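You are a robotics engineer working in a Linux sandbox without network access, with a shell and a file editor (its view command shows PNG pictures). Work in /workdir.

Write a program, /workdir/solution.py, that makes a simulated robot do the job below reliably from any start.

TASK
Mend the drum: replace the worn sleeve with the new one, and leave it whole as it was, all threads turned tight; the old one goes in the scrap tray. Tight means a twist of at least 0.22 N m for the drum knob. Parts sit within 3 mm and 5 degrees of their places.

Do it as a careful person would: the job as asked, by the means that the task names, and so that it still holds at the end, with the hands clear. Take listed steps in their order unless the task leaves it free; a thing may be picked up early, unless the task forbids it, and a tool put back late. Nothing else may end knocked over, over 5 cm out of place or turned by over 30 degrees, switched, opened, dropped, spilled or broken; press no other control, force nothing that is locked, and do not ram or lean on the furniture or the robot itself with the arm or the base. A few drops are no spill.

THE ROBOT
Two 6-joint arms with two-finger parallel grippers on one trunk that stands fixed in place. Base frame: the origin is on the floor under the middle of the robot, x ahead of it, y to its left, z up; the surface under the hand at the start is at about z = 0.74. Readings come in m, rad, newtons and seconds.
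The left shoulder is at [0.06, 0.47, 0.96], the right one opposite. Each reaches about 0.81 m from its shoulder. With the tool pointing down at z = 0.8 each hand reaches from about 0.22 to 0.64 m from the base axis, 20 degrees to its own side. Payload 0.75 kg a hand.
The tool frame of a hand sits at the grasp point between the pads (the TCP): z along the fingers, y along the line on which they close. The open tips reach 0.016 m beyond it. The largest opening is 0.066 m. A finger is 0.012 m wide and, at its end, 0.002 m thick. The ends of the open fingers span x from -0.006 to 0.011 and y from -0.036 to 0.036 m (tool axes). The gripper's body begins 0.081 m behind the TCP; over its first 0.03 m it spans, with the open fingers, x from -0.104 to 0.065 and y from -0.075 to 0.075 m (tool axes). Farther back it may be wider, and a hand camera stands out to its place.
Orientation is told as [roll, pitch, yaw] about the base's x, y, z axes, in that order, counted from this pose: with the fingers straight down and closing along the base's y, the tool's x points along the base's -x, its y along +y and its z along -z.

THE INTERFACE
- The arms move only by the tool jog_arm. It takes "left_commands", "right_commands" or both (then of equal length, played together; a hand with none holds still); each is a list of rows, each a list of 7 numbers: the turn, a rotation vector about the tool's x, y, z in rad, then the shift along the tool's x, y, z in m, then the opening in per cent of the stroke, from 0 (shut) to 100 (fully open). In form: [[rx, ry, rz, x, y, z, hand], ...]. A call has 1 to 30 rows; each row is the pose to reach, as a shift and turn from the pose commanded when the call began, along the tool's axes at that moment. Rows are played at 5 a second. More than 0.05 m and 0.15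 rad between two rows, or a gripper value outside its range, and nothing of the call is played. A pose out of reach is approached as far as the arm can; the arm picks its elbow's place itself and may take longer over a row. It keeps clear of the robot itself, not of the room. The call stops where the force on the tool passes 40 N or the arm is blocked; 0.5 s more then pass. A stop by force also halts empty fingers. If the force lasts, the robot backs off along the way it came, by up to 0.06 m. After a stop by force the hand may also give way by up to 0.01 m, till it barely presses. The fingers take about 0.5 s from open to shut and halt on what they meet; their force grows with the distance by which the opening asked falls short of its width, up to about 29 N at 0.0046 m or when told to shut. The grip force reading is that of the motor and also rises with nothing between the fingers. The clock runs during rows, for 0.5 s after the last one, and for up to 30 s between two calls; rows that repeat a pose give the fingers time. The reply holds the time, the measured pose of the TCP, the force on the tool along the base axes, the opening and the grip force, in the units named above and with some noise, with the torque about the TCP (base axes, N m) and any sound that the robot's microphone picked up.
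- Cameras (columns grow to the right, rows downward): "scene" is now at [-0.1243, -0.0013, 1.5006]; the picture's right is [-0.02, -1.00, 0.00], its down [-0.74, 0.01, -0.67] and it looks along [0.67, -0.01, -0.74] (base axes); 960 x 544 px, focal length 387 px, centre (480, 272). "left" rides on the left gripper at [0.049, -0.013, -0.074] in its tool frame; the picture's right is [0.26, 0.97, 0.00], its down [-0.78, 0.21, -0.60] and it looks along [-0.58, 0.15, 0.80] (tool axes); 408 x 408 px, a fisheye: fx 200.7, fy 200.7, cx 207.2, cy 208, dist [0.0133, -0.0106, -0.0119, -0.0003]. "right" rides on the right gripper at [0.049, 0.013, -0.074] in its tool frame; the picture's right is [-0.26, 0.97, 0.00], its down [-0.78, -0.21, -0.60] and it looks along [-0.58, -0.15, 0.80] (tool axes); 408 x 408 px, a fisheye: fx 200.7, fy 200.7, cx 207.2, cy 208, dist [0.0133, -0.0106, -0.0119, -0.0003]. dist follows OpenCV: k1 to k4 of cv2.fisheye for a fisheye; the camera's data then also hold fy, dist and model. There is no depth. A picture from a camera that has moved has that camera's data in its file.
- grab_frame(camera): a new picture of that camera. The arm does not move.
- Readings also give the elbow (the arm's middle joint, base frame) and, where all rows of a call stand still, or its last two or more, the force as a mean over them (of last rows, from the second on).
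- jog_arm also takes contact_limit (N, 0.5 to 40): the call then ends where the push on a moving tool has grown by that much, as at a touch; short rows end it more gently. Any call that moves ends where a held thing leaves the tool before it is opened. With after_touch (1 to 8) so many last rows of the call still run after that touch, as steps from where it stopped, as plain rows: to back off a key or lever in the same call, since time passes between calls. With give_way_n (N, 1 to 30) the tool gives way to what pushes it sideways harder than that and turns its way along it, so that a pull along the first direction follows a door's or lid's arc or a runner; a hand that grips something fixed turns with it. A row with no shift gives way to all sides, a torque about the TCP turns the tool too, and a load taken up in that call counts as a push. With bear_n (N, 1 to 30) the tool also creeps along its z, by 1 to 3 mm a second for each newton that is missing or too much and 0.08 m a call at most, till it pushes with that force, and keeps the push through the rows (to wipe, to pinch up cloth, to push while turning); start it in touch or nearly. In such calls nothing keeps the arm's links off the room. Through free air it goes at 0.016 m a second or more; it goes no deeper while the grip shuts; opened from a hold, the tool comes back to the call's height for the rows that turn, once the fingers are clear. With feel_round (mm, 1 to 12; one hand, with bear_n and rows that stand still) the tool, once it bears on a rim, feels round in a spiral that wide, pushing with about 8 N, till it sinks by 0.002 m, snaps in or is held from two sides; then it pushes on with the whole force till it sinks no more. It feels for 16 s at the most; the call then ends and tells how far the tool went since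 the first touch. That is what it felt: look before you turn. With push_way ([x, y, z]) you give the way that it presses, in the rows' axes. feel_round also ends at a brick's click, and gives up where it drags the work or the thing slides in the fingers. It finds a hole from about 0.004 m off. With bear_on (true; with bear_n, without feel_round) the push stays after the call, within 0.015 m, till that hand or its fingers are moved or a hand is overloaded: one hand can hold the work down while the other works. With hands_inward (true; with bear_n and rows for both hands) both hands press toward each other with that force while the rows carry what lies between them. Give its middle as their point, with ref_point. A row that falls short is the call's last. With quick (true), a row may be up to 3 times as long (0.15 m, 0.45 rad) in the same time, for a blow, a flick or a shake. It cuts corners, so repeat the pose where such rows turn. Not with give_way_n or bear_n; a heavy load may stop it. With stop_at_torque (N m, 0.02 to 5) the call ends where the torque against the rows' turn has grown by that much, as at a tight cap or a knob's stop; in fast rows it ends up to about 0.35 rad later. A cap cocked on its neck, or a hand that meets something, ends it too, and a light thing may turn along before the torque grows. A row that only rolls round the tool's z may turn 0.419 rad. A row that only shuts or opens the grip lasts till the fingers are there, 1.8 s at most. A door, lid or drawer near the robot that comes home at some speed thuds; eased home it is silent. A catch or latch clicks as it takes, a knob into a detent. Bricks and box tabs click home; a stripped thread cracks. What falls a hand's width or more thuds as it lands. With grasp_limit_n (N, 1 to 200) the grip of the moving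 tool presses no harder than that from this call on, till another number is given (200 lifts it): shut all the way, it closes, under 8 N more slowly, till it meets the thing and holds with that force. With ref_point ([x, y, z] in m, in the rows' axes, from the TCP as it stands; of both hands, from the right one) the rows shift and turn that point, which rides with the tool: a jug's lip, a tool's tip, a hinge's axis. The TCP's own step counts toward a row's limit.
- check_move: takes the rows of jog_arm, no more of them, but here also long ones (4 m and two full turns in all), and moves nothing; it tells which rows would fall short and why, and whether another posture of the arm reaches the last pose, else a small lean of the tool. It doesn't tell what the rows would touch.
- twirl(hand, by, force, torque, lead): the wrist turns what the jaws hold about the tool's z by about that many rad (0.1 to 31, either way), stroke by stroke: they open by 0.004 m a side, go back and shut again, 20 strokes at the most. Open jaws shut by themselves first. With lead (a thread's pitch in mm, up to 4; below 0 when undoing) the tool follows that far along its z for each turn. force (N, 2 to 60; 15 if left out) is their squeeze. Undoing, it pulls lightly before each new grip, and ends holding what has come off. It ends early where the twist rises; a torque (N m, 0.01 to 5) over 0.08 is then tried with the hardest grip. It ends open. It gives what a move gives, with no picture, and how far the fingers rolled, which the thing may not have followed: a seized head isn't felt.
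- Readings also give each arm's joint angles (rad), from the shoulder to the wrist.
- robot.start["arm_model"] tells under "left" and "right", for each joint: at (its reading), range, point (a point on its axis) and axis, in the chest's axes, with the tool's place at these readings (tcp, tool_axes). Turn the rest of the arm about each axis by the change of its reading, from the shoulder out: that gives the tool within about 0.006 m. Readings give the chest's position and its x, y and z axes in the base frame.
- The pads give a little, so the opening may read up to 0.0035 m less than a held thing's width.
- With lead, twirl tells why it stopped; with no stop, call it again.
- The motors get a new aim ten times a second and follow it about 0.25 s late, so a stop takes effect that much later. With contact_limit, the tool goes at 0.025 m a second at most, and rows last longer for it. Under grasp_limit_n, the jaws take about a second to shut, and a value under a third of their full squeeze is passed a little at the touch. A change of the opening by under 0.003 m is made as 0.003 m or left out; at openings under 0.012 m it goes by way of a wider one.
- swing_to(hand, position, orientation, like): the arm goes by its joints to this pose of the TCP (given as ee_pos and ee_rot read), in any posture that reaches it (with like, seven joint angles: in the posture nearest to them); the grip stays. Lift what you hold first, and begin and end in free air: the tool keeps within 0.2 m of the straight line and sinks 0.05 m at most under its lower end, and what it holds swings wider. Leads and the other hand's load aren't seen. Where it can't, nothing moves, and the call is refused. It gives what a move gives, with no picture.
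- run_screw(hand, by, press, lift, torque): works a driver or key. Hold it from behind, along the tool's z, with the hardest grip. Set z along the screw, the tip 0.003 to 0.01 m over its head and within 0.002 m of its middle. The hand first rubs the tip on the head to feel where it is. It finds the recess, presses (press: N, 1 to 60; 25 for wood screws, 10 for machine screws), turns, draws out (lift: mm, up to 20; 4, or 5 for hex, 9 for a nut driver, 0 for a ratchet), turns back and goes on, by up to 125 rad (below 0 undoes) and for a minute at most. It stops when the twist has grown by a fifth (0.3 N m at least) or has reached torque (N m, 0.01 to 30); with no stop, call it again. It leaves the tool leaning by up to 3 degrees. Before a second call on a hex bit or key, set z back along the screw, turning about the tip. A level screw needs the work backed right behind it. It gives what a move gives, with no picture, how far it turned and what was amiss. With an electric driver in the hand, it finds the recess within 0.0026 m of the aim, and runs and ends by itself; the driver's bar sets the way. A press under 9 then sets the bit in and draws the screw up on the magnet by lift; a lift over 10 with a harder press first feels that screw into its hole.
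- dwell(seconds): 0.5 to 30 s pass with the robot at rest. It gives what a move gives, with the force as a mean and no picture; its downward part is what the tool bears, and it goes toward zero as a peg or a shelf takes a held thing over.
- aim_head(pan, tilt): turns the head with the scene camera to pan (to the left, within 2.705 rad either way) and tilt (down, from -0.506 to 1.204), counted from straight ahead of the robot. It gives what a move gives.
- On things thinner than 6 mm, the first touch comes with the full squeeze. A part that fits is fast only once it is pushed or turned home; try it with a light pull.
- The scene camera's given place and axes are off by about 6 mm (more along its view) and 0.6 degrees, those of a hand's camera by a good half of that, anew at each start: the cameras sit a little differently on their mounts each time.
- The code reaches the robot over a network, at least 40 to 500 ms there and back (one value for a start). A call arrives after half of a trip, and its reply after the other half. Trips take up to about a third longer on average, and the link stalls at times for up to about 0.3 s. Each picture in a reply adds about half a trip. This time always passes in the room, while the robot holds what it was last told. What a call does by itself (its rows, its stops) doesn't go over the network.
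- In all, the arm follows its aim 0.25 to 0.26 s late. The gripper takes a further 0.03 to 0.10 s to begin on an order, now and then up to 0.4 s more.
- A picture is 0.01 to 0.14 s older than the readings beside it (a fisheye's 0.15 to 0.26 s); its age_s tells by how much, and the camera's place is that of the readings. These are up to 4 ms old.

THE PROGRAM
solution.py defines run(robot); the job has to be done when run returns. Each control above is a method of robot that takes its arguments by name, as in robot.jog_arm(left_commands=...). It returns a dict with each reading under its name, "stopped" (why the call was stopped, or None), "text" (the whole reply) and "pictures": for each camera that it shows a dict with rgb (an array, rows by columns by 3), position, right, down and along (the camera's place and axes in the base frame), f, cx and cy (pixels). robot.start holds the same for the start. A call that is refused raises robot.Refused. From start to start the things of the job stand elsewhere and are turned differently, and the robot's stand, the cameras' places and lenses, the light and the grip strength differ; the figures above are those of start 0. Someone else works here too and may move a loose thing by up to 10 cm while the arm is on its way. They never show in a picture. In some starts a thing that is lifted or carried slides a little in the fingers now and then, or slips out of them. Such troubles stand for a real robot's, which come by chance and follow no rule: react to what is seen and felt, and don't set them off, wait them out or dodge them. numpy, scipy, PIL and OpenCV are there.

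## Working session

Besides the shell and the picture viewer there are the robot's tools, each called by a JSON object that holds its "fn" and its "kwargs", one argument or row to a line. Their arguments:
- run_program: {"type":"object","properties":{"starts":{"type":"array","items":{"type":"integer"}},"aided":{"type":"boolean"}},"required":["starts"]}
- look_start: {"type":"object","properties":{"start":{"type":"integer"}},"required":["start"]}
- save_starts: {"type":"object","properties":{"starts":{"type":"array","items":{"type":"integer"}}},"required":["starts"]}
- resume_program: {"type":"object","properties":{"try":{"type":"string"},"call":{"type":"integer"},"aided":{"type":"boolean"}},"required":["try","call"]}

Start 0 reads:
time: 0.0
left_ee_pos: [0.2899, 0.205, 1.119]
left_ee_rot: [0.009, 0.007, 0.0]
left_wrist_force: [-0.4, 0.2, -0.2]
left_torque: [0.02, 0.03, 0.0]
left_width: 0.0661
left_grasp_force: 0.1
left_joint angles: [0.857, -0.003, 0.0, 1.377, 0.0, 1.778, 0.857]
left_elbow: [0.099, 0.426, 1.2599]
right_ee_pos: [0.2791, -0.0796, 1.0862]
right_ee_rot: [-0.01, 0.007, 0.002]
right_wrist_force: [0.1, 0.6, 0.4]
right_torque: [0.04, -0.02, 0.01]
right_width: 0.0661
right_grasp_force: 0.1
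right_joint angles: [1.058, 0.344, 0.0, 1.014, 0.002, 1.798, 1.056]
right_elbow: [0.1371, -0.333, 1.222]
chest position: [-0.0001, -0.0, 0.96]
chest axes: [[1.0, -0.0004, 0.0], [0.0004, 1.0, 0.0], [0.0, 0.0, 1.0]]
head pan, tilt: [-0.016, 0.838]
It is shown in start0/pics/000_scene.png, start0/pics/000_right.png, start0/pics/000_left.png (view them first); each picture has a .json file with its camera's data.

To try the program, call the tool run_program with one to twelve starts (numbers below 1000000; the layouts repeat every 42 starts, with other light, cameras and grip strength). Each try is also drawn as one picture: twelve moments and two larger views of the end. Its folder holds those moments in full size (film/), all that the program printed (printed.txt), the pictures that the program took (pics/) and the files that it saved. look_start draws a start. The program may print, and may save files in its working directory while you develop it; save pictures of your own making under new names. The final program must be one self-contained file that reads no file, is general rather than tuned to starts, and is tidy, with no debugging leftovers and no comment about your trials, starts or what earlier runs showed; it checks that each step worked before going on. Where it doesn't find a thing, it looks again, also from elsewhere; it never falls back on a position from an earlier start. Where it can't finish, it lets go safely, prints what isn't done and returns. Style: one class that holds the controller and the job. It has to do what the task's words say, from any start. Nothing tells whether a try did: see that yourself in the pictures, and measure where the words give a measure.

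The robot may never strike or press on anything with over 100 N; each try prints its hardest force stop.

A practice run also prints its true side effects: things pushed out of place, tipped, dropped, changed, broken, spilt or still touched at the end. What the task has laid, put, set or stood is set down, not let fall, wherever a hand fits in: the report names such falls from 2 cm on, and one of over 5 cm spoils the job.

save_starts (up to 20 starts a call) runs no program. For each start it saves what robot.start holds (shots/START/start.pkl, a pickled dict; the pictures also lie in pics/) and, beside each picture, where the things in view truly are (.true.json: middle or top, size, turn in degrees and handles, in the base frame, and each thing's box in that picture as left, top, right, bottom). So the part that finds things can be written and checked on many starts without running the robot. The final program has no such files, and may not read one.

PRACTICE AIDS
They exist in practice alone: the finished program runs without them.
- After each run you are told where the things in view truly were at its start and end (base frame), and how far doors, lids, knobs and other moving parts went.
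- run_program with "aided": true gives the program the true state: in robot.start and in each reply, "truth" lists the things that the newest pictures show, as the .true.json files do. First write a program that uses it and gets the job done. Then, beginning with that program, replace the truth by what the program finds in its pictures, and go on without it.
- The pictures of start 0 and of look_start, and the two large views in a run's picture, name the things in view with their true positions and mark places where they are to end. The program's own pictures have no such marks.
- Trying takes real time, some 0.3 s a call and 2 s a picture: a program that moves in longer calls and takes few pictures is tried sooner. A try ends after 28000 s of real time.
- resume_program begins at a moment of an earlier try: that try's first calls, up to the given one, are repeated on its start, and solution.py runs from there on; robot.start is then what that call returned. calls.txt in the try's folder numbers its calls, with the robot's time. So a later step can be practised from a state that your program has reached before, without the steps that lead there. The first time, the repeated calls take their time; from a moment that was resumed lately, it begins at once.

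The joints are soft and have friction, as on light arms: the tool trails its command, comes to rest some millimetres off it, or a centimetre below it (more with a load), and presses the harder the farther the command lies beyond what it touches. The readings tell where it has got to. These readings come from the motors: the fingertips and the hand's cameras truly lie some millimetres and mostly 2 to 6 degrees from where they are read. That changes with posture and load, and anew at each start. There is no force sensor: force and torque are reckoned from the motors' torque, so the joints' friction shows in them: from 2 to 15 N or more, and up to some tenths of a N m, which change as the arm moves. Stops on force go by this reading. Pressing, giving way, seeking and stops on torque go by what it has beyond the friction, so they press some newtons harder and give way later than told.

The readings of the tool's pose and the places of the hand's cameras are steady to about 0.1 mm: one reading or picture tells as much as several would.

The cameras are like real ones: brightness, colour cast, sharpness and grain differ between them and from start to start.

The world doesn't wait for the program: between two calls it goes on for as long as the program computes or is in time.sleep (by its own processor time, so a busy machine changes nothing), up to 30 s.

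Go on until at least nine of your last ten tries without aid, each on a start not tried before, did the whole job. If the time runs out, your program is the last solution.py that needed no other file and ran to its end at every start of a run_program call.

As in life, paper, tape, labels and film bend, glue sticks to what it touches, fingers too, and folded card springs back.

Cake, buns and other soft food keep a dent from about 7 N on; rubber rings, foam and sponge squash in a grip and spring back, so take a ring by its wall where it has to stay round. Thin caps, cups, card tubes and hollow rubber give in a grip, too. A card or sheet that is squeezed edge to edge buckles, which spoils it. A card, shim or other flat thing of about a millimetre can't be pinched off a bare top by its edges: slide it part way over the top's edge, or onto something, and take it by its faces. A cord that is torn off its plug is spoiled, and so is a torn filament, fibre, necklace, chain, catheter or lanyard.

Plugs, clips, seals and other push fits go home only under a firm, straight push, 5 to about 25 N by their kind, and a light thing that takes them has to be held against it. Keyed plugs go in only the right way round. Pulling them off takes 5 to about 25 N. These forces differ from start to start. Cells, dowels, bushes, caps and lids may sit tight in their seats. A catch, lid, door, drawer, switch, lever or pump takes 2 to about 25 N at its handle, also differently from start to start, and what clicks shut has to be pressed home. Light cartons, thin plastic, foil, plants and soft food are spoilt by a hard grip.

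```bash
cd /workdir; ls -laR . | head -50; cat start0/pics/*.json; nproc; free -g; python3 -c "import cv2, scipy, numpy; print(cv2.__version__, scipy.__version__, numpy.__version__)"
```

```text
.:
total 16
drwxr-xr-x  4 agent agent 4096 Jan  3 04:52 .
drwxr-xr-x 22 root  root  4096 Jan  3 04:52 ..
drwxr-xr-x  2 agent agent 4096 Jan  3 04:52 pics
drwxr-xr-x  3 agent agent 4096 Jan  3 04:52 start0

./pics:
total 8
drwxr-xr-x 2 agent agent 4096 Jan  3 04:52 .
drwxr-xr-x 4 agent agent 4096 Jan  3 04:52 ..

./start0:
total 12
drwxr-xr-x 3 agent agent 4096 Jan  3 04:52 .
drwxr-xr-x 4 agent agent 4096 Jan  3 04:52 ..
drwxr-xr-x 2 agent agent 4096 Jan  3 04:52 pics

./start0/pics:
total 1380
drwxr-xr-x 2 agent agent   4096 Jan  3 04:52 .
drwxr-xr-x 3 agent agent   4096 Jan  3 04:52 ..
-rw-r--r-- 1 agent agent    276 Jan  1  1970 000_left.json
-rw-r--r-- 1 agent agent 283785 Jan  1  1970 000_left.png
-rw-r--r-- 1 agent agent    278 Jan  1  1970 000_right.json
-rw-r--r-- 1 agent agent 274684 Jan  1  1970 000_right.png
-rw-r--r-- 1 agent agent    200 Jan  1  1970 000_scene.json
-rw-r--r-- 1 agent agent 825717 Jan  1  1970 000_scene.png
{"position": [0.2421, 0.1917, 1.1929], "right": [-0.2559, 0.9666, 0.0107], "down": [0.7796, 0.1999, 0.5936], "along": [0.5716, 0.1602, -0.8047], "f": 200.7, "cx": 207.2, "cy": 208.0, "fy": 200.7, "dist": [0.0133, -0.0106, -0.0119, -0.0003], "model": "fisheye", "age_s": 0.242}{"position": [0.2312, -0.0657, 1.1599], "right": [0.2543, 0.967, -0.0116], "down": [0.7804, -0.1981, 0.5931], "along": [0.5712, -0.1598, -0.8051], "f": 200.7, "cx": 207.2, "cy": 208.0, "fy": 200.7, "dist": [0.0133, -0.0106, -0.0119, -0.0003], "model": "fisheye", "age_s": 0.223}{"position": [-0.1243, -0.0013, 1.5006], "right": [-0.0164, -0.9999, 0.0], "down": [-0.7428, 0.0122, -0.6694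], "along": [0.6693, -0.011, -0.7429], "f": 387.4, "cx": 480.0, "cy": 272.0, "age_s": 0.117}2
               total        used        free      shared  buff/cache   available
Mem:               3           0           3           0           0           3
Swap:              0           0           0
4.12.0 1.16.1 2.3.5
```

View /workdir/start0/pics/000_scene.png

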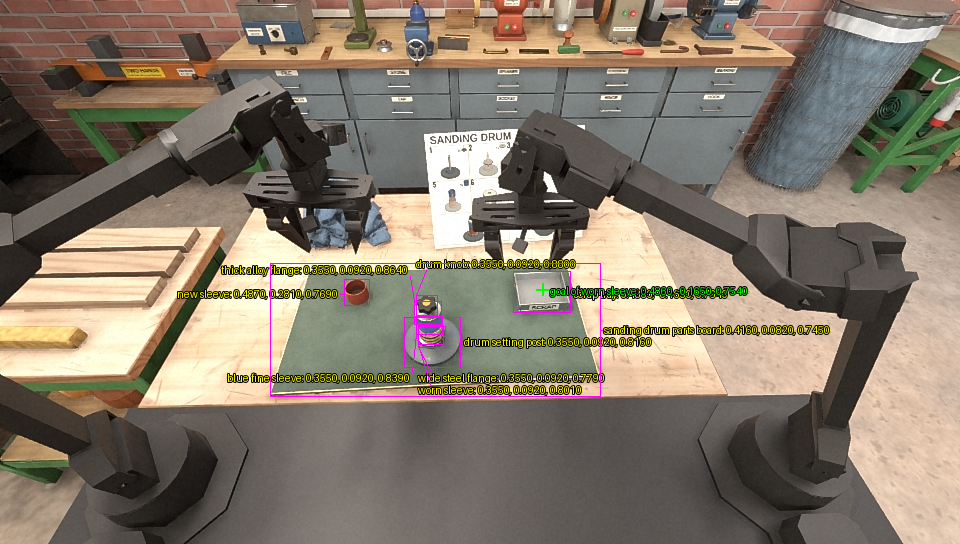

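View /workdir/start0/pics/000_right.png

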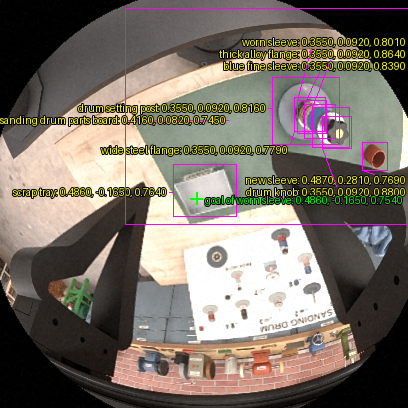

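View /workdir/start0/pics/000_left.png

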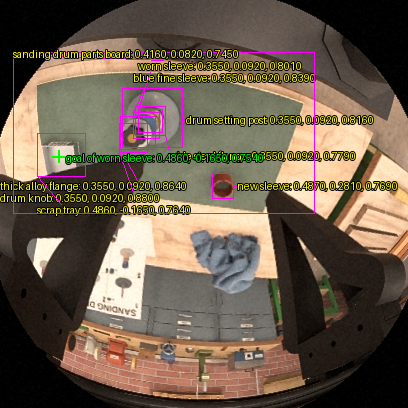

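{"fn": "save_starts", "kwargs": {
  "starts": [0,1,2,3,4,5,6,7,8,9,10,11,12,13,14,15,16,17,18,19]
}}

```text
shots/0: start.pkl, pics/000_scene.true.json, pics/000_right.true.json, pics/000_left.true.json
shots/1: start.pkl, pics/000_scene.true.json, pics/000_right.true.json, pics/000_left.true.json
shots/2: start.pkl, pics/000_scene.true.json, pics/000_right.true.json, pics/000_left.true.json
shots/3: start.pkl, pics/000_scene.true.json, pics/000_right.true.json, pics/000_left.true.json
shots/4: start.pkl, pics/000_scene.true.json, pics/000_right.true.json, pics/000_left.true.json
shots/5: start.pkl, pics/000_scene.true.json, pics/000_right.true.json, pics/000_left.true.json
shots/6: start.pkl, pics/000_scene.true.json, pics/000_right.true.json, pics/000_left.true.json
shots/7: start.pkl, pics/000_scene.true.json, pics/000_right.true.json, pics/000_left.true.json
shots/8: start.pkl, pics/000_scene.true.json, pics/000_right.true.json, pics/000_left.true.json
shots/9: start.pkl, pics/000_scene.true.json, pics/000_right.true.json, pics/000_left.true.json
shots/10: start.pkl, pics/000_scene.true.json, pics/000_right.true.json, pics/000_left.true.json
shots/11: start.pkl, pics/000_scene.true.json, pics/000_right.true.json, pics/000_left.true.json
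shots/12: start.pkl, pics/000_scene.true.json, pics/000_right.true.json, pics/000_left.true.json
shots/13: start.pkl, pics/000_scene.true.json, pics/000_right.true.json, pics/000_left.true.json
shots/14: start.pkl, pics/000_scene.true.json, pics/000_right.true.json, pics/000_left.true.json
shots/15: start.pkl, pics/000_scene.true.json, pics/000_right.true.json, pics/000_left.true.json
shots/16: start.pkl, pics/000_scene.true.json, pics/000_right.true.json, pics/000_left.true.json
shots/17: start.pkl, pics/000_scene.true.json, pics/000_right.true.json, pics/000_left.true.json
shots/18: start.pkl, pics/000_scene.true.json, pics/000_right.true.json, pics/000_left.true.json
shots/19: start.pkl, pics/000_scene.true.json, pics/000_right.true.json, pics/000_left.true.json
```

```bash
cd /workdir; ls -R shots | head -40; cat shots/0/pics/*scene*.true.json
```

```text
shots:
0
1
10
11
12
13
14
15
16
17
18
19
2
3
4
5
6
7
8
9

shots/0:
pics
start.pkl

shots/0/pics:
000_left.json
000_left.png
000_left.true.json
000_right.json
000_right.png
000_right.true.json
000_scene.json
000_scene.png
000_scene.true.json

shots/1:
pics
start.pkl
{"time_s": 0.0, "things": [{"name": "drum setting post", "centre": [0.355, 0.092, 0.816], "size": [0.124, 0.124, 0.132], "yaw": -106.0, "tilt": 0, "foot_top_z": [0.75, 0.882], "box": [404, 317, 460, 367]}, {"name": "wide steel flange", "centre": [0.355, 0.092, 0.779], "size": [0.06, 0.06, 0.006], "yaw": -106.0, "tilt": 0, "foot_top_z": [0.776, 0.782], "box": [418, 326, 445, 347]}, {"name": "new sleeve", "centre": [0.487, 0.281, 0.769], "size": [0.051, 0.051, 0.038], "yaw": -104.0, "tilt": 0, "foot_top_z": [0.75, 0.788], "box": [344, 279, 369, 305]}, {"name": "blue fine sleeve", "centre": [0.355, 0.092, 0.839], "size": [0.051, 0.051, 0.038], "yaw": -106.0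, "tilt": 0, "foot_top_z": [0.82, 0.858], "box": [416, 316, 442, 334]}, {"name": "thick alloy flange", "centre": [0.355, 0.092, 0.864], "size": [0.054, 0.054, 0.01], "yaw": -106.0, "tilt": 0, "foot_top_z": [0.859, 0.869], "box": [414, 301, 441, 324]}, {"name": "drum knob", "centre": [0.355, 0.092, 0.88], "size": [0.042, 0.036, 0.023], "yaw": -106.0, "tilt": 0, "foot_top_z": [0.869, 0.892], "box": [416, 295, 437, 315]}, {"name": "worn sleeve", "centre": [0.355, 0.092, 0.801], "size": [0.051, 0.051, 0.038], "yaw": -106.0, "tilt": 0, "foot_top_z": [0.782, 0.82], "box": [418, 325, 443, 344]}, {"name": "scrap tray", "top": [0.486, -0.165, 0.754], "size": [0.112, 0.092], "yaw": -88.0}, {"name": "scrap tray", "centre": [0.486, -0.165, 0.764], "size": [0.12, 0.1, 0.028], "yaw": -88.0, "tilt": 0, "foot_top_z": [0.75, 0.778], "box": [513, 271, 570, 312]}, {"name": "sanding drum parts board", "centre": [0.416, 0.082, 0.745], "size": [0.68, 0.33, 0.01], "yaw": -88.0, "tilt": 0, "foot_top_z": [0.74, 0.75], "box": [270, 263, 600, 396]}]}
```

```bash
cd /workdir; cat > /tmp/a.py <<'E'
import json,pickle,glob
for s in range(20):
    T={}
    for c in ['left','right','scene']:
        for t in json.load(open(f'shots/{s}/pics/000_{c}.true.json'))['things']:
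            if 'centre' in t: T[t['name']]=t
    print('---',s)
    for n,t in sorted(T.items(), key=lambda kv: kv[1]['centre'][2]):
        print('  ',n,t['centre'],t['size'],t['yaw'],t['foot_top_z'], {k:v for k,v in t.items() if k not in('name','centre','size','yaw','foot_top_z','box','tilt')})
E
python3 /tmp/a.py; python3 -c "
import pickle
d=pickle.load(open('shots/0/start.pkl','rb'))
for k,v in d.items():
    if k!='pictures': print(k,repr(v))
print({k:{a:(b if a!='rgb' else b.shape) for a,b in v.items()} for k,v in d['pictures'].items()})
"
```

```text
--- 0
   sanding drum parts board [0.416, 0.082, 0.745] [0.68, 0.33, 0.01] -88.0 [0.74, 0.75] {}
   scrap tray [0.486, -0.165, 0.764] [0.12, 0.1, 0.028] -88.0 [0.75, 0.778] {}
   new sleeve [0.487, 0.281, 0.769] [0.051, 0.051, 0.038] -104.0 [0.75, 0.788] {}
   wide steel flange [0.355, 0.092, 0.779] [0.06, 0.06, 0.006] -106.0 [0.776, 0.782] {}
   worn sleeve [0.355, 0.092, 0.801] [0.051, 0.051, 0.038] -106.0 [0.782, 0.82] {}
   drum setting post [0.355, 0.092, 0.816] [0.124, 0.124, 0.132] -106.0 [0.75, 0.882] {}
   blue fine sleeve [0.355, 0.092, 0.839] [0.051, 0.051, 0.038] -106.0 [0.82, 0.858] {}
   thick alloy flange [0.355, 0.092, 0.864] [0.054, 0.054, 0.01] -106.0 [0.859, 0.869] {}
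   drum knob [0.355, 0.092, 0.88] [0.042, 0.036, 0.023] -106.0 [0.869, 0.892] {}
--- 1
   sanding drum parts board [0.352, 0.212, 0.745] [0.68, 0.33, 0.01] -94.0 [0.74, 0.75] {}
   scrap tray [0.396, -0.041, 0.764] [0.12, 0.1, 0.028] -94.0 [0.75, 0.778] {}
   new sleeve [0.332, 0.427, 0.769] [0.051, 0.051, 0.038] -8.0 [0.75, 0.788] {}
   wide steel flange [0.31, 0.28, 0.779] [0.06, 0.06, 0.006] -149.0 [0.776, 0.782] {}
stopped None
text 'time: 0.0\nleft_ee_pos: [0.2899, 0.205, 1.119]\nleft_ee_rot: [0.009, 0.007, 0.0]\nleft_wrist_force: [-0.4, 0.2, -0.2]\nleft_torque: [0.02, 0.03, 0.0]\nleft_width: 0.0661\nleft_grasp_force: 0.1\nleft_joint angles: [0.857, -0.003, 0.0, 1.377, 0.0, 1.778, 0.857]\nleft_elbow: [0.099, 0.426, 1.2599]\nright_ee_pos: [0.2791, -0.0796, 1.0862]\nright_ee_rot: [-0.01, 0.007, 0.002]\nright_wrist_force: [0.1, 0.6, 0.4]\nright_torque: [0.04, -0.02, 0.01]\nright_width: 0.0661\nright_grasp_force: 0.1\nright_joint angles: [1.058, 0.344, 0.0, 1.014, 0.002, 1.798, 1.056]\nright_elbow: [0.1371, -0.333, 1.222]\nchest position: [-0.0001, -0.0, 0.96]\nchest axes: [[1.0, -0.0004, 0.0], [0.0004, 1.0, 0.0], [0.0, 0.0, 1.0]]\nhead pan, tilt: [-0.016, 0.838]'
time 0.0
left_ee_pos [0.2899, 0.205, 1.119]
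left_ee_rot [0.009, 0.007, 0.0]
left_wrist_force [-0.4, 0.2, -0.2]
left_torque [0.02, 0.03, 0.0]
left_width 0.0661
left_grasp_force 0.1
left_joint angles [0.857, -0.003, 0.0, 1.377, 0.0, 1.778, 0.857]
left_elbow [0.099, 0.426, 1.2599]
right_ee_pos [0.2791, -0.0796, 1.0862]
right_ee_rot [-0.01, 0.007, 0.002]
right_wrist_force [0.1, 0.6, 0.4]
right_torque [0.04, -0.02, 0.01]
right_width 0.0661
right_grasp_force 0.1
right_joint angles [1.058, 0.344, 0.0, 1.014, 0.002, 1.798, 1.056]
right_elbow [0.1371, -0.333, 1.222]
chest position [-0.0001, -0.0, 0.96]
chest axes [[1.0, -0.0004, 0.0], [0.0004, 1.0, 0.0], [0.0, 0.0, 1.0]]
head pan, tilt [-0.016, 0.838]
arm_model {'left': {'at': [0.85696, -0.00314, 0.00017, 1.37741, -0.0007, 1.77884, 0.85643], 'range': [[-3.05433, 3.05433], [-1.81514, 1.22173], [0.0, 0.0], [0.03491, 3.10669], [-3.05433, 3.05433], [-1.8326, 2.19911], [-3.05433, 3.05433]], 'point': [[0.06, 0.47, -0.048], [0.06, 0.47, 0.0], [0.06, 0.47, 0.0], [0.0984, 0.4257, 0.3002], [0.2268, 0.2774, 0.3392], [0.291, 0.2033, 0.3587], [0.2903, 0.2043, 0.254]], 'axis': [[0.0, 0.0, -1.0], [0.7559, 0.6547, 0.0], [0.0, 0.0, 0.0], [0.7559, 0.6547, 0.0], [-0.6421, 0.7413, -0.1952], [0.7558, 0.6549, 0.0007], [0.0071, -0.0093, 0.9999]], 'slides': [False, False, False, False, False, False, False], 'tcp': [0.2897, 0.2051, 0.159], 'tool_axes': [[-1.0, -0.0004, 0.0063], [-0.0004, 1.0, 0.0093], [-0.0063, 0.0093, -0.9999]]}, 'right': {'at': [1.05837, 0.34348, 0.0, 1.01386, 0.00209, 1.79717, 1.05645], 'range': [[-3.05433, 3.05433], [-1.81514, 1.22173], [0.0, 0.0], [0.03491, 3.10669], [-3.05433, 3.05433], [-1.8326, 2.19911], [-3.05433, 3.05433]], 'point': [[0.06, -0.47, -0.0481], [0.06, -0.47, 0.0], [0.06, -0.47, 0.0], [0.137, -0.3331, 0.2624], [0.2328, -0.1627, 0.3048], [0.2808, -0.0775, 0.326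], [0.2799, -0.0786, 0.2213]], 'axis': [[0.0, 0.0, 1.0], [-0.8716, 0.4903, 0.0], [0.0, 0.0, 0.0], [-0.8716, 0.4903, 0.0], [0.4791, 0.8518, 0.2119], [-0.8718, 0.4899, 0.002], [-0.008, -0.0102, -0.9999]], 'slides': [False, False, False, False, False, False, False], 'tcp': [0.2792, -0.0796, 0.1263], 'tool_axes': [[-1.0, -0.0016, 0.0072], [-0.0017, 0.9999, -0.0102], [-0.0072, -0.0102, -0.9999]]}}
{'scene': {'position': array([-1.2430e-01, -1.3000e-03,  1.5006e+00]), 'right': array([-0.0164, -0.9999,  0.    ]), 'down': array([-0.7428,  0.0122, -0.6694]), 'along': array([ 0.6693, -0.011 , -0.7429]), 'f': 387.4, 'cx': 480.0, 'cy': 272.0, 'age_s': 0.117, 'rgb': (544, 960, 3)}, 'right': {'position': array([ 0.2312, -0.0657,  1.1599]), 'right': array([ 0.2543,  0.967 , -0.0116]), 'down': array([ 0.7804, -0.1981,  0.5931]), 'along': array([ 0.5712, -0.1598, -0.8051]), 'f': 200.7, 'cx': 207.2, 'cy': 208.0, 'fy': 200.7, 'dist': array([ 0.0133, -0.0106, -0.0119, -0.0003]), 'model': 'fisheye', 'age_s': 0.223, 'rgb': (408, 408, 3)}, 'left': {'position': array([0.2421, 0.1917, 1.1929]), 'right': array([-0.2559,  0.9666,  0.0107]), 'down': array([0.7796, 0.1999, 0.5936]), 'along': array([ 0.5716,  0.1602, -0.8047]), 'f': 200.7, 'cx': 207.2, 'cy': 208.0, 'fy': 200.7, 'dist': array([ 0.0133, -0.0106, -0.0119, -0.0003]), 'model': 'fisheye', 'age_s': 0.242, 'rgb': (408, 408, 3)}}Traceback (most recent call last):
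  File "/tmp/a.py", line 9, in <module>
    print('  ',n,t['centre'],t['size'],t['yaw'],t['foot_top_z'], {k:v for k,v in t.items() if k not in('name','centre','size','yaw','foot_top_z','box','tilt')})
                             ~^^^^^^^^
KeyError: 'size'
```

```bash
cd /workdir; cat > /tmp/a.py <<'E'
import json,pickle,glob,sys
for s in map(int,sys.argv[1:]):
    T={}
    for c in ['left','right','scene']:
        for t in json.load(open(f'shots/{s}/pics/000_{c}.true.json'))['things']:
            if 'centre' in t and (t['name'] not in T or 'size' in t): T[t['name']]=t
    print('---',s)
    for n,t in sorted(T.items(), key=lambda kv: kv[1]['centre'][2]):
        print('  ',n,t['centre'],t.get('size'),t.get('yaw'), {k:v for k,v in t.items() if k not in('name','centre','size','yaw','foot_top_z','box','tilt')} or '')
E
python3 /tmp/a.py 1 2 3 4 5 6 7 8
```

```text
--- 1
   sanding drum parts board [0.352, 0.212, 0.745] [0.68, 0.33, 0.01] -94.0 
   scrap tray [0.396, -0.041, 0.764] [0.12, 0.1, 0.028] -94.0 
   new sleeve [0.332, 0.427, 0.769] [0.051, 0.051, 0.038] -8.0 
   wide steel flange [0.31, 0.28, 0.779] [0.06, 0.06, 0.006] -149.0 
   blue work t-shirt [0.662, 0.529, 0.784] None None {'corners': [[0.597, 0.382, 0.747], [0.747, 0.429, 0.742], [0.726, 0.605, 0.801], [0.572, 0.6, 0.743]], 'top_z': 0.884, 'own_corners': [[0.568, 0.521, 0.743], [0.672, 0.547, 0.742], [0.581, 0.401, 0.752], [0.593, 0.589, 0.741]], 'lies_open': 0.12, 'neck': [0.772, 0.497, 0.745]}
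   worn sleeve [0.31, 0.28, 0.801] [0.051, 0.051, 0.038] -149.0 
   drum setting post [0.31, 0.28, 0.816] [0.124, 0.124, 0.132] -149.0 
   blue fine sleeve [0.31, 0.28, 0.839] [0.051, 0.051, 0.038] -149.0 
   thick alloy flange [0.31, 0.28, 0.864] [0.054, 0.054, 0.01] -149.0 
   sanding drum leaflet [0.661, 0.032, 0.873] [0.42, 0.193, 0.265] -91.0 
   drum knob [0.31, 0.28, 0.88] [0.042, 0.036, 0.023] -149.0 
--- 2
   sanding drum parts board [0.39, 0.088, 0.745] [0.68, 0.33, 0.01] -92.0 
   scrap tray [0.443, -0.163, 0.764] [0.12, 0.1, 0.028] -92.0 
   new sleeve [0.453, 0.18, 0.769] [0.051, 0.051, 0.038] 23.0 
   wide steel flange [0.321, 0.175, 0.779] [0.06, 0.06, 0.006] -104.0 
   worn sleeve [0.321, 0.175, 0.801] [0.051, 0.051, 0.038] -104.0 
   drum setting post [0.321, 0.175, 0.816] [0.124, 0.124, 0.132] -104.0 
   blue fine sleeve [0.321, 0.175, 0.839] [0.051, 0.051, 0.038] -104.0 
   thick alloy flange [0.321, 0.175, 0.864] [0.054, 0.054, 0.01] -104.0 
   drum knob [0.321, 0.175, 0.88] [0.042, 0.036, 0.023] -104.0 
--- 3
   sanding drum parts board [0.408, -0.017, 0.745] [0.68, 0.33, 0.01] -90.0 
   scrap tray [0.468, -0.267, 0.764] [0.12, 0.1, 0.028] -90.0 
   new sleeve [0.409, 0.084, 0.769] [0.051, 0.051, 0.038] 117.0 
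   wide steel flange [0.394, -0.072, 0.779] [0.06, 0.06, 0.006] -137.0 
   worn sleeve [0.394, -0.072, 0.801] [0.051, 0.051, 0.038] -137.0 
   drum setting post [0.394, -0.072, 0.816] [0.124, 0.124, 0.132] -137.0 
   blue fine sleeve [0.394, -0.072, 0.839] [0.051, 0.051, 0.038] -137.0 
   thick alloy flange [0.394, -0.072, 0.864] [0.054, 0.054, 0.01] -137.0 
   drum knob [0.394, -0.072, 0.88] [0.042, 0.036, 0.023] -137.0 
--- 4
   sanding drum parts board [0.372, 0.204, 0.745] [0.68, 0.33, 0.01] -93.0 
   scrap tray [0.42, -0.049, 0.764] [0.12, 0.1, 0.028] -93.0 
   new sleeve [0.41, 0.282, 0.769] [0.051, 0.051, 0.038] -74.0 
   wide steel flange [0.428, 0.126, 0.779] [0.06, 0.06, 0.006] -141.0 
   worn sleeve [0.428, 0.126, 0.801] [0.051, 0.051, 0.038] -141.0 
   drum setting post [0.428, 0.126, 0.816] [0.124, 0.124, 0.132] -141.0 
   blue fine sleeve [0.428, 0.126, 0.839] [0.051, 0.051, 0.038] -141.0 
   thick alloy flange [0.428, 0.126, 0.864] [0.054, 0.054, 0.01] -141.0 
   drum knob [0.428, 0.126, 0.88] [0.042, 0.036, 0.023] -141.0 
--- 5
   sanding drum parts board [0.345, 0.219, 0.745] [0.68, 0.33, 0.01] -86.0 
   scrap tray [0.423, -0.027, 0.764] [0.12, 0.1, 0.028] -86.0 
   new sleeve [0.424, 0.356, 0.769] [0.051, 0.051, 0.038] -7.0 
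   wide steel flange [0.424, 0.152, 0.779] [0.06, 0.06, 0.006] -76.0 
   worn sleeve [0.424, 0.152, 0.801] [0.051, 0.051, 0.038] -76.0 
   drum setting post [0.424, 0.152, 0.816] [0.124, 0.124, 0.132] -76.0 
   blue fine sleeve [0.424, 0.152, 0.839] [0.051, 0.051, 0.038] -76.0 
   thick alloy flange [0.424, 0.152, 0.864] [0.054, 0.054, 0.01] -76.0 
   drum knob [0.424, 0.152, 0.88] [0.042, 0.036, 0.023] -76.0 
--- 6
   sanding drum parts board [0.371, 0.174, 0.745] [0.68, 0.33, 0.01] -89.0 
   scrap tray [0.436, -0.074, 0.764] [0.12, 0.1, 0.028] -89.0 
   new sleeve [0.292, 0.348, 0.769] [0.051, 0.051, 0.038] -94.0 
   wide steel flange [0.361, 0.127, 0.779] [0.06, 0.06, 0.006] -130.0 
   worn sleeve [0.361, 0.127, 0.801] [0.051, 0.051, 0.038] -130.0 
   drum setting post [0.361, 0.127, 0.816] [0.124, 0.124, 0.132] -130.0 
   blue fine sleeve [0.361, 0.127, 0.839] [0.051, 0.051, 0.038] -130.0 
   thick alloy flange [0.361, 0.127, 0.864] [0.054, 0.054, 0.01] -130.0 
   sanding drum leaflet [0.712, -0.048, 0.873] [0.42, 0.193, 0.265] -79.0 
   drum knob [0.361, 0.127, 0.88] [0.042, 0.036, 0.023] -130.0 
--- 7
   new sleeve [0.383, 0.416, 0.769] [0.051, 0.051, 0.038] -94.0 
   wide steel flange [0.317, 0.21, 0.779] [0.06, 0.06, 0.006] -38.0 
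   worn sleeve [0.317, 0.21, 0.801] [0.051, 0.051, 0.038] -38.0 
   drum setting post [0.317, 0.21, 0.816] [0.124, 0.124, 0.132] -38.0 
   blue fine sleeve [0.317, 0.21, 0.839] [0.051, 0.051, 0.038] -38.0 
   thick alloy flange [0.317, 0.21, 0.864] [0.054, 0.054, 0.01] -38.0 
   drum knob [0.317, 0.21, 0.88] [0.042, 0.036, 0.023] -38.0 
--- 8
   sanding drum parts board [0.387, 0.045, 0.745] [0.68, 0.33, 0.01] -88.0 
   scrap tray [0.488, 0.053, 0.764] [0.12, 0.1, 0.028] 0.0 
   new sleeve [0.444, 0.156, 0.769] [0.051, 0.051, 0.038] -32.0 
   wide steel flange [0.322, 0.107, 0.779] [0.06, 0.06, 0.006] -79.0 
   worn sleeve [0.322, 0.107, 0.801] [0.051, 0.051, 0.038] -79.0 
   drum setting post [0.322, 0.107, 0.816] [0.124, 0.124, 0.132] -79.0 
   blue fine sleeve [0.322, 0.107, 0.839] [0.051, 0.051, 0.038] -79.0 
   thick alloy flange [0.322, 0.107, 0.864] [0.054, 0.054, 0.01] -79.0 
   drum knob [0.322, 0.107, 0.88] [0.042, 0.036, 0.023] -79.0 
```

View /workdir/shots/1/pics/000_scene.png

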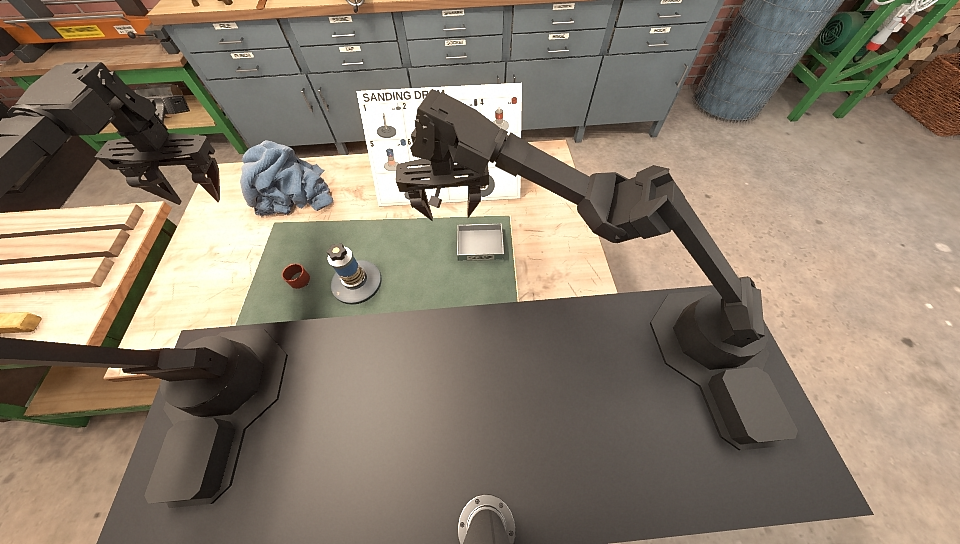

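{"fn": "save_starts", "kwargs": {
  "starts": [20,21,22,23,24,25,26,27,28,29,30,31,32,33,34,35,36,37,38,39]
}}

```text
shots/20: start.pkl, pics/000_scene.true.json, pics/000_right.true.json, pics/000_left.true.json
shots/21: start.pkl, pics/000_scene.true.json, pics/000_right.true.json, pics/000_left.true.json
shots/22: start.pkl, pics/000_scene.true.json, pics/000_right.true.json, pics/000_left.true.json
shots/23: start.pkl, pics/000_scene.true.json, pics/000_right.true.json, pics/000_left.true.json
shots/24: start.pkl, pics/000_scene.true.json, pics/000_right.true.json, pics/000_left.true.json
shots/25: start.pkl, pics/000_scene.true.json, pics/000_right.true.json, pics/000_left.true.json
shots/26: start.pkl, pics/000_scene.true.json, pics/000_right.true.json, pics/000_left.true.json
shots/27: start.pkl, pics/000_scene.true.json, pics/000_right.true.json, pics/000_left.true.json
shots/28: start.pkl, pics/000_scene.true.json, pics/000_right.true.json, pics/000_left.true.json
shots/29: start.pkl, pics/000_scene.true.json, pics/000_right.true.json, pics/000_left.true.json
shots/30: start.pkl, pics/000_scene.true.json, pics/000_right.true.json, pics/000_left.true.json
shots/31: start.pkl, pics/000_scene.true.json, pics/000_right.true.json, pics/000_left.true.json
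shots/32: start.pkl, pics/000_scene.true.json, pics/000_right.true.json, pics/000_left.true.json
shots/33: start.pkl, pics/000_scene.true.json, pics/000_right.true.json, pics/000_left.true.json
shots/34: start.pkl, pics/000_scene.true.json, pics/000_right.true.json, pics/000_left.true.json
shots/35: start.pkl, pics/000_scene.true.json, pics/000_right.true.json, pics/000_left.true.json
shots/36: start.pkl, pics/000_scene.true.json, pics/000_right.true.json, pics/000_left.true.json
shots/37: start.pkl, pics/000_scene.true.json, pics/000_right.true.json, pics/000_left.true.json
shots/38: start.pkl, pics/000_scene.true.json, pics/000_right.true.json, pics/000_left.true.json
shots/39: start.pkl, pics/000_scene.true.json, pics/000_right.true.json, pics/000_left.true.json
```

```bash
cd /workdir; cat > /tmp/b.py <<'E'
import json,pickle,glob,sys
import numpy as np
names=set()
for s in range(40):
    T={}
    for c in ['left','right','scene']:
        for t in json.load(open(f'shots/{s}/pics/000_{c}.true.json'))['things']:
            if 'centre' in t and (t['name'] not in T or 'size' in t): T[t['name']]=t
    d=pickle.load(open(f'shots/{s}/start.pkl','rb'))
    names|={(n,tuple(t.get('size',[])),t['centre'][2]) for n,t in T.items()}
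    g=lambda n:(T[n]['centre'][:2],T[n]['yaw']) if n in T else None
    print(s,'mat',g('sanding drum parts board'),'post',g('drum knob'),'new',g('new sleeve'),'tray',g('scrap tray'),'L',np.round(d['left_ee_pos'],2),'R',np.round(d['right_ee_pos'],2),d['head pan, tilt'],d['chest position'][2])
for n in sorted(names): print(n)
E
python3 /tmp/b.py
```

```text
0 mat ([0.416, 0.082], -88.0) post ([0.355, 0.092], -106.0) new ([0.487, 0.281], -104.0) tray ([0.486, -0.165], -88.0) L [0.29 0.2  1.12] R [ 0.28 -0.08  1.09] [-0.016, 0.838] 0.96
1 mat ([0.352, 0.212], -94.0) post ([0.31, 0.28], -149.0) new ([0.332, 0.427], -8.0) tray ([0.396, -0.041], -94.0) L [0.34 0.47 1.05] R [0.29 0.02 1.02] [-0.087, 1.025] 0.9602
2 mat ([0.39, 0.088], -92.0) post ([0.321, 0.175], -104.0) new ([0.453, 0.18], 23.0) tray ([0.443, -0.163], -92.0) L [0.32 0.27 1.13] R [ 0.29 -0.02  1.05] [-0.012, 1.107] 0.96
3 mat ([0.408, -0.017], -90.0) post ([0.394, -0.072], -137.0) new ([0.409, 0.084], 117.0) tray ([0.468, -0.267], -90.0) L [0.29 0.02 1.07] R [ 0.35 -0.24  1.08] [-0.066, 1.005] 0.96
4 mat ([0.372, 0.204], -93.0) post ([0.428, 0.126], -141.0) new ([0.41, 0.282], -74.0) tray ([0.42, -0.049], -93.0) L [0.35 0.24 1.08] R [ 0.29 -0.03  1.08] [0.136, 0.775] 0.96
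5 mat ([0.345, 0.219], -86.0) post ([0.424, 0.152], -76.0) new ([0.424, 0.356], -7.0) tray ([0.423, -0.027], -86.0) L [0.32 0.27 1.13] R [ 0.29 -0.04  1.07] [0.271, 1.025] 0.96
6 mat ([0.371, 0.174], -89.0) post ([0.361, 0.127], -130.0) new ([0.292, 0.348], -94.0) tray ([0.436, -0.074], -89.0) L [0.32 0.27 1.05] R [ 0.35 -0.05  1.02] [0.517, 1.065] 0.96
7 mat None post ([0.317, 0.21], -38.0) new ([0.383, 0.416], -94.0) tray None L [0.37 0.41 1.15] R [ 0.4  -0.47  1.04] [0.187, 0.838] 0.9599
8 mat ([0.387, 0.045], -88.0) post ([0.322, 0.107], -79.0) new ([0.444, 0.156], -32.0) tray ([0.488, 0.053], 0.0) L [0.29 0.21 1.12] R [ 0.29 -0.03  1.05] [0.103, 0.965] 0.9599
9 mat ([0.382, 0.061], -92.0) post ([0.336, 0.125], -47.0) new ([0.361, 0.293], 34.0) tray ([0.432, -0.191], -92.0) L [0.32 0.26 1.09] R [ 0.28 -0.07  1.07] [0.37, 0.864] 0.9602
10 mat ([0.413, 0.111], -92.0) post ([0.499, 0.081], -67.0) new ([0.458, 0.265], -44.0) tray ([0.466, -0.14], -92.0) L [0.3  0.18 1.09] R [ 0.34 -0.09  1.02] [-0.024, 0.89] 0.9601
11 mat ([0.391, 0.173], -88.0) post ([0.343, 0.173], -99.0) new ([0.503, 0.31], 15.0) tray ([0.459, -0.076], -88.0) L [0.43 0.41 1.08] R [ 0.29 -0.03  1.04] [-0.098, 0.995] 0.9602
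12 mat ([0.437, 0.189], -91.0) post ([0.412, 0.203], -135.0) new ([0.398, 0.459], 7.0) tray ([0.491, -0.063], -91.0) L [0.34 0.33 1.15] R [0.29 0.02 1.02] [0.417, 0.925] 0.9598
13 mat None post ([0.32, 0.268], -147.0) new ([0.381, 0.489], -94.0) tray None L [0.32 0.46 1.12] R [ 0.4  -0.47  1.04] [0.164, 0.993] 0.96
14 mat ([0.379, 0.215], -94.0) post ([0.384, 0.21], -112.0) new ([0.347, 0.481], -41.0) tray ([0.421, -0.039], -94.0) L [0.34 0.39 1.05] R [ 0.29 -0.01  1.07] [0.178, 1.033] 0.96
15 mat ([0.471, 0.073], -90.0) post ([0.413, 0.06], -70.0) new ([0.576, 0.078], -40.0) tray ([0.532, -0.176], -90.0) L [0.32 0.15 1.06] R [ 0.34 -0.09  1.04] [-0.056, 1.031] 0.9601
16 mat ([0.428, 0.067], -91.0) post ([0.388, 0.088], -108.0) new ([0.552, 0.071], -57.0) tray ([0.483, -0.184], -91.0) L [0.35 0.23 1.07] R [ 0.28 -0.08  1.06] [0.051, 1.07] 0.96
17 mat ([0.449, 0.219], -93.0) post ([0.412, 0.284], -95.0) new ([0.446, 0.147], 108.0) tray ([0.495, -0.034], -93.0) L [0.24 0.37 1.13] R [0.29 0.01 1.02] [0.461, 0.826] 0.96
18 mat ([0.391, 0.109], -90.0) post ([0.399, 0.05], -137.0) new ([0.327, 0.238], -34.0) tray ([0.45, -0.141], -90.0) L [0.33 0.14 1.06] R [ 0.27 -0.12  1.07] [0.182, 1.014] 0.96
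19 mat ([0.326, 0.183], -88.0) post ([0.321, 0.095], -108.0) new ([0.425, 0.316], -44.0) tray ([0.394, -0.065], -88.0) L [0.36 0.21 1.02] R [ 0.29 -0.04  1.07] [0.23, 0.967] 0.96
20 mat ([0.426, 0.103], -90.0) post ([0.438, 0.013], -58.0) new ([0.489, 0.385], 28.0) tray ([0.488, -0.147], -90.0) L [0.26 0.13 1.1 ] R [ 0.31 -0.17  1.1 ] [0.086, 0.744] 0.96
21 mat ([0.466, 0.12], -89.0) post ([0.396, 0.145], -44.0) new ([0.541, 0.208], 0.0) tray ([0.53, -0.129], -89.0) L [0.33 0.25 1.11] R [ 0.35 -0.03  1.02] [0.391, 1.031] 0.96
22 mat ([0.435, 0.104], -88.0) post ([0.381, 0.131], -34.0) new ([0.55, 0.266], 96.0) tray ([0.506, -0.144], -88.0) L [0.43 0.36 1.06] R [ 0.28 -0.07  1.07] [-0.213, 1.047] 0.96
23 mat ([0.36, 0.004], -92.0) post ([0.35, 0.005], -131.0) new ([0.43, 0.236], 156.0) tray ([0.41, -0.249], -92.0) L [0.28 0.07 1.08] R [ 0.31 -0.18  1.1 ] [-0.026, 0.798] 0.9598
24 mat ([0.468, 0.109], -91.0) post ([0.478, 0.08], -34.0) new ([0.573, 0.242], -31.0) tray ([0.523, -0.142], -91.0) L [0.41 0.27 1.02] R [ 0.34 -0.09  1.02] [-0.291, 0.852] 0.9602
25 mat ([0.344, 0.151], -93.0) post ([0.352, 0.077], -111.0) new ([0.422, 0.261], -99.0) tray ([0.389, -0.102], -93.0) L [0.31 0.18 1.09] R [ 0.35 -0.08  1.02] [0.428, 0.909] 0.96
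26 mat ([0.323, 0.104], -93.0) post ([0.382, 0.078], -81.0) new ([0.251, 0.177], -106.0) tray ([0.369, -0.149], -93.0) L [0.35 0.23 1.08] R [ 0.33 -0.11  1.02] [-0.033, 0.827] 0.9599
27 mat ([0.498, 0.074], -90.0) post ([0.475, 0.136], -130.0) new ([0.419, 0.28], 8.0) tray ([0.559, -0.175], -90.0) L [0.31 0.17 1.11] R [ 0.35 -0.08  1.02] [0.325, 0.944] 0.9601
28 mat ([0.421, 0.108], -89.0) post ([0.446, 0.021], -121.0) new ([0.512, 0.213], -13.0) tray ([0.486, -0.141], -89.0) L [0.27 0.11 1.07] R [ 0.27 -0.1   1.06] [0.396, 0.705] 0.96
29 mat ([0.503, 0.064], -94.0) post ([0.488, 0.086], -45.0) new ([0.497, 0.251], -29.0) tray ([0.545, -0.19], -94.0) L [0.3  0.18 1.09] R [ 0.33 -0.14  1.02] [0.087, 0.82] 0.9601
30 mat ([0.476, 0.117], -87.0) post ([0.466, 0.155], -108.0) new ([0.603, 0.177], -132.0) tray ([0.55, -0.129], -87.0) L [0.36 0.22 1.06] R [ 0.28 -0.07  1.08] [-0.204, 0.963] 0.96
31 mat ([0.47, 0.102], -90.0) post ([0.549, 0.166], -135.0) new ([0.417, 0.332], -126.0) tray ([0.529, -0.148], -90.0) L [0.28 0.21 1.13] R [ 0.28 -0.08  1.08] [-0.141, 0.723] 0.9601
32 mat ([0.435, 0.147], -93.0) post ([0.386, 0.104], -116.0) new ([0.419, 0.315], 141.0) tray ([0.561, 0.129], -79.0) L [0.36 0.29 1.06] R [ 0.29 -0.03  1.08] [0.412, 0.946] 0.9602
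33 mat ([0.472, 0.116], -89.0) post ([0.517, 0.147], -78.0) new ([0.512, 0.302], 7.0) tray ([0.535, -0.133], -89.0) L [0.39 0.23 1.02] R [ 0.35 -0.06  1.02] [0.056, 0.668] 0.9601
34 mat ([0.385, 0.0], -95.0) post ([0.338, 0.007], -115.0) new ([0.434, 0.13], -175.0) tray ([0.424, -0.254], -95.0) L [0.28 0.09 1.09] R [ 0.31 -0.17  1.08] [0.229, 1.164] 0.9599
35 mat ([0.319, 0.248], -91.0) post ([0.404, 0.182], -133.0) new ([0.324, 0.374], 133.0) tray ([0.375, -0.003], -91.0) L [0.32 0.27 1.1 ] R [ 0.35 -0.02  1.02] [0.553, 1.103] 0.9601
36 mat ([0.458, 0.101], -90.0) post ([0.407, 0.057], -82.0) new ([0.394, 0.197], 59.0) tray ([0.561, 0.189], 71.0) L [0.29 0.2  1.12] R [ 0.28 -0.06  1.06] [0.529, 1.084] 0.9601
37 mat ([0.356, 0.091], -89.0) post ([0.401, 0.129], -49.0) new ([0.466, 0.279], 126.0) tray ([0.419, -0.158], -89.0) L [0.35 0.24 1.02] R [ 0.35 -0.06  1.02] [0.428, 0.976] 0.9603
38 mat ([0.336, 0.112], -93.0) post ([0.36, 0.17], -113.0) new ([0.349, 0.41], 74.0) tray ([0.384, -0.14], -93.0) L [0.28 0.22 1.14] R [ 0.35 -0.02  1.02] [0.127, 0.728] 0.9598
39 mat ([0.447, 0.021], -91.0) post ([0.457, -0.066], -111.0) new ([0.526, 0.264], -118.0) tray ([0.502, -0.23], -91.0) L [0.35 0.07 1.02] R [ 0.3  -0.19  1.12] [-0.038, 0.991] 0.96
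('blue fine sleeve', (0.051, 0.051, 0.038), 0.839)
('blue work t-shirt', (), 0.784)
('drum knob', (0.042, 0.036, 0.023), 0.88)
('drum setting post', (0.124, 0.124, 0.132), 0.816)
('new sleeve', (0.051, 0.051, 0.038), 0.769)
('sanding drum leaflet', (0.42, 0.193, 0.265), 0.873)
('sanding drum parts board', (0.68, 0.33, 0.01), 0.745)
('scrap tray', (0.12, 0.1, 0.028), 0.764)
('thick alloy flange', (0.054, 0.054, 0.01), 0.864)
('wide steel flange', (0.06, 0.06, 0.006), 0.779)
('worn sleeve', (0.051, 0.051, 0.038), 0.801)
```

```bash
cd /workdir; mkdir -p v; cat > /tmp/c.py <<'E'
import cv2,json,numpy as np
ims=[]
for s in range(40):
    im=cv2.imread(f'shots/{s}/pics/000_scene.png')
    im=cv2.resize(im,(480,272),interpolation=cv2.INTER_AREA)
    cv2.putText(im,str(s),(5,20),0,0.7,(0,255,255),2)
    ims.append(im)
for k in range(2):
    cv2.imwrite(f'v/sc{k}.png',np.vstack([np.hstack(ims[k*20+i*4:k*20+i*4+4]) for i in range(5)]))
E
python3 /tmp/c.py
```

```text
(no output)
```

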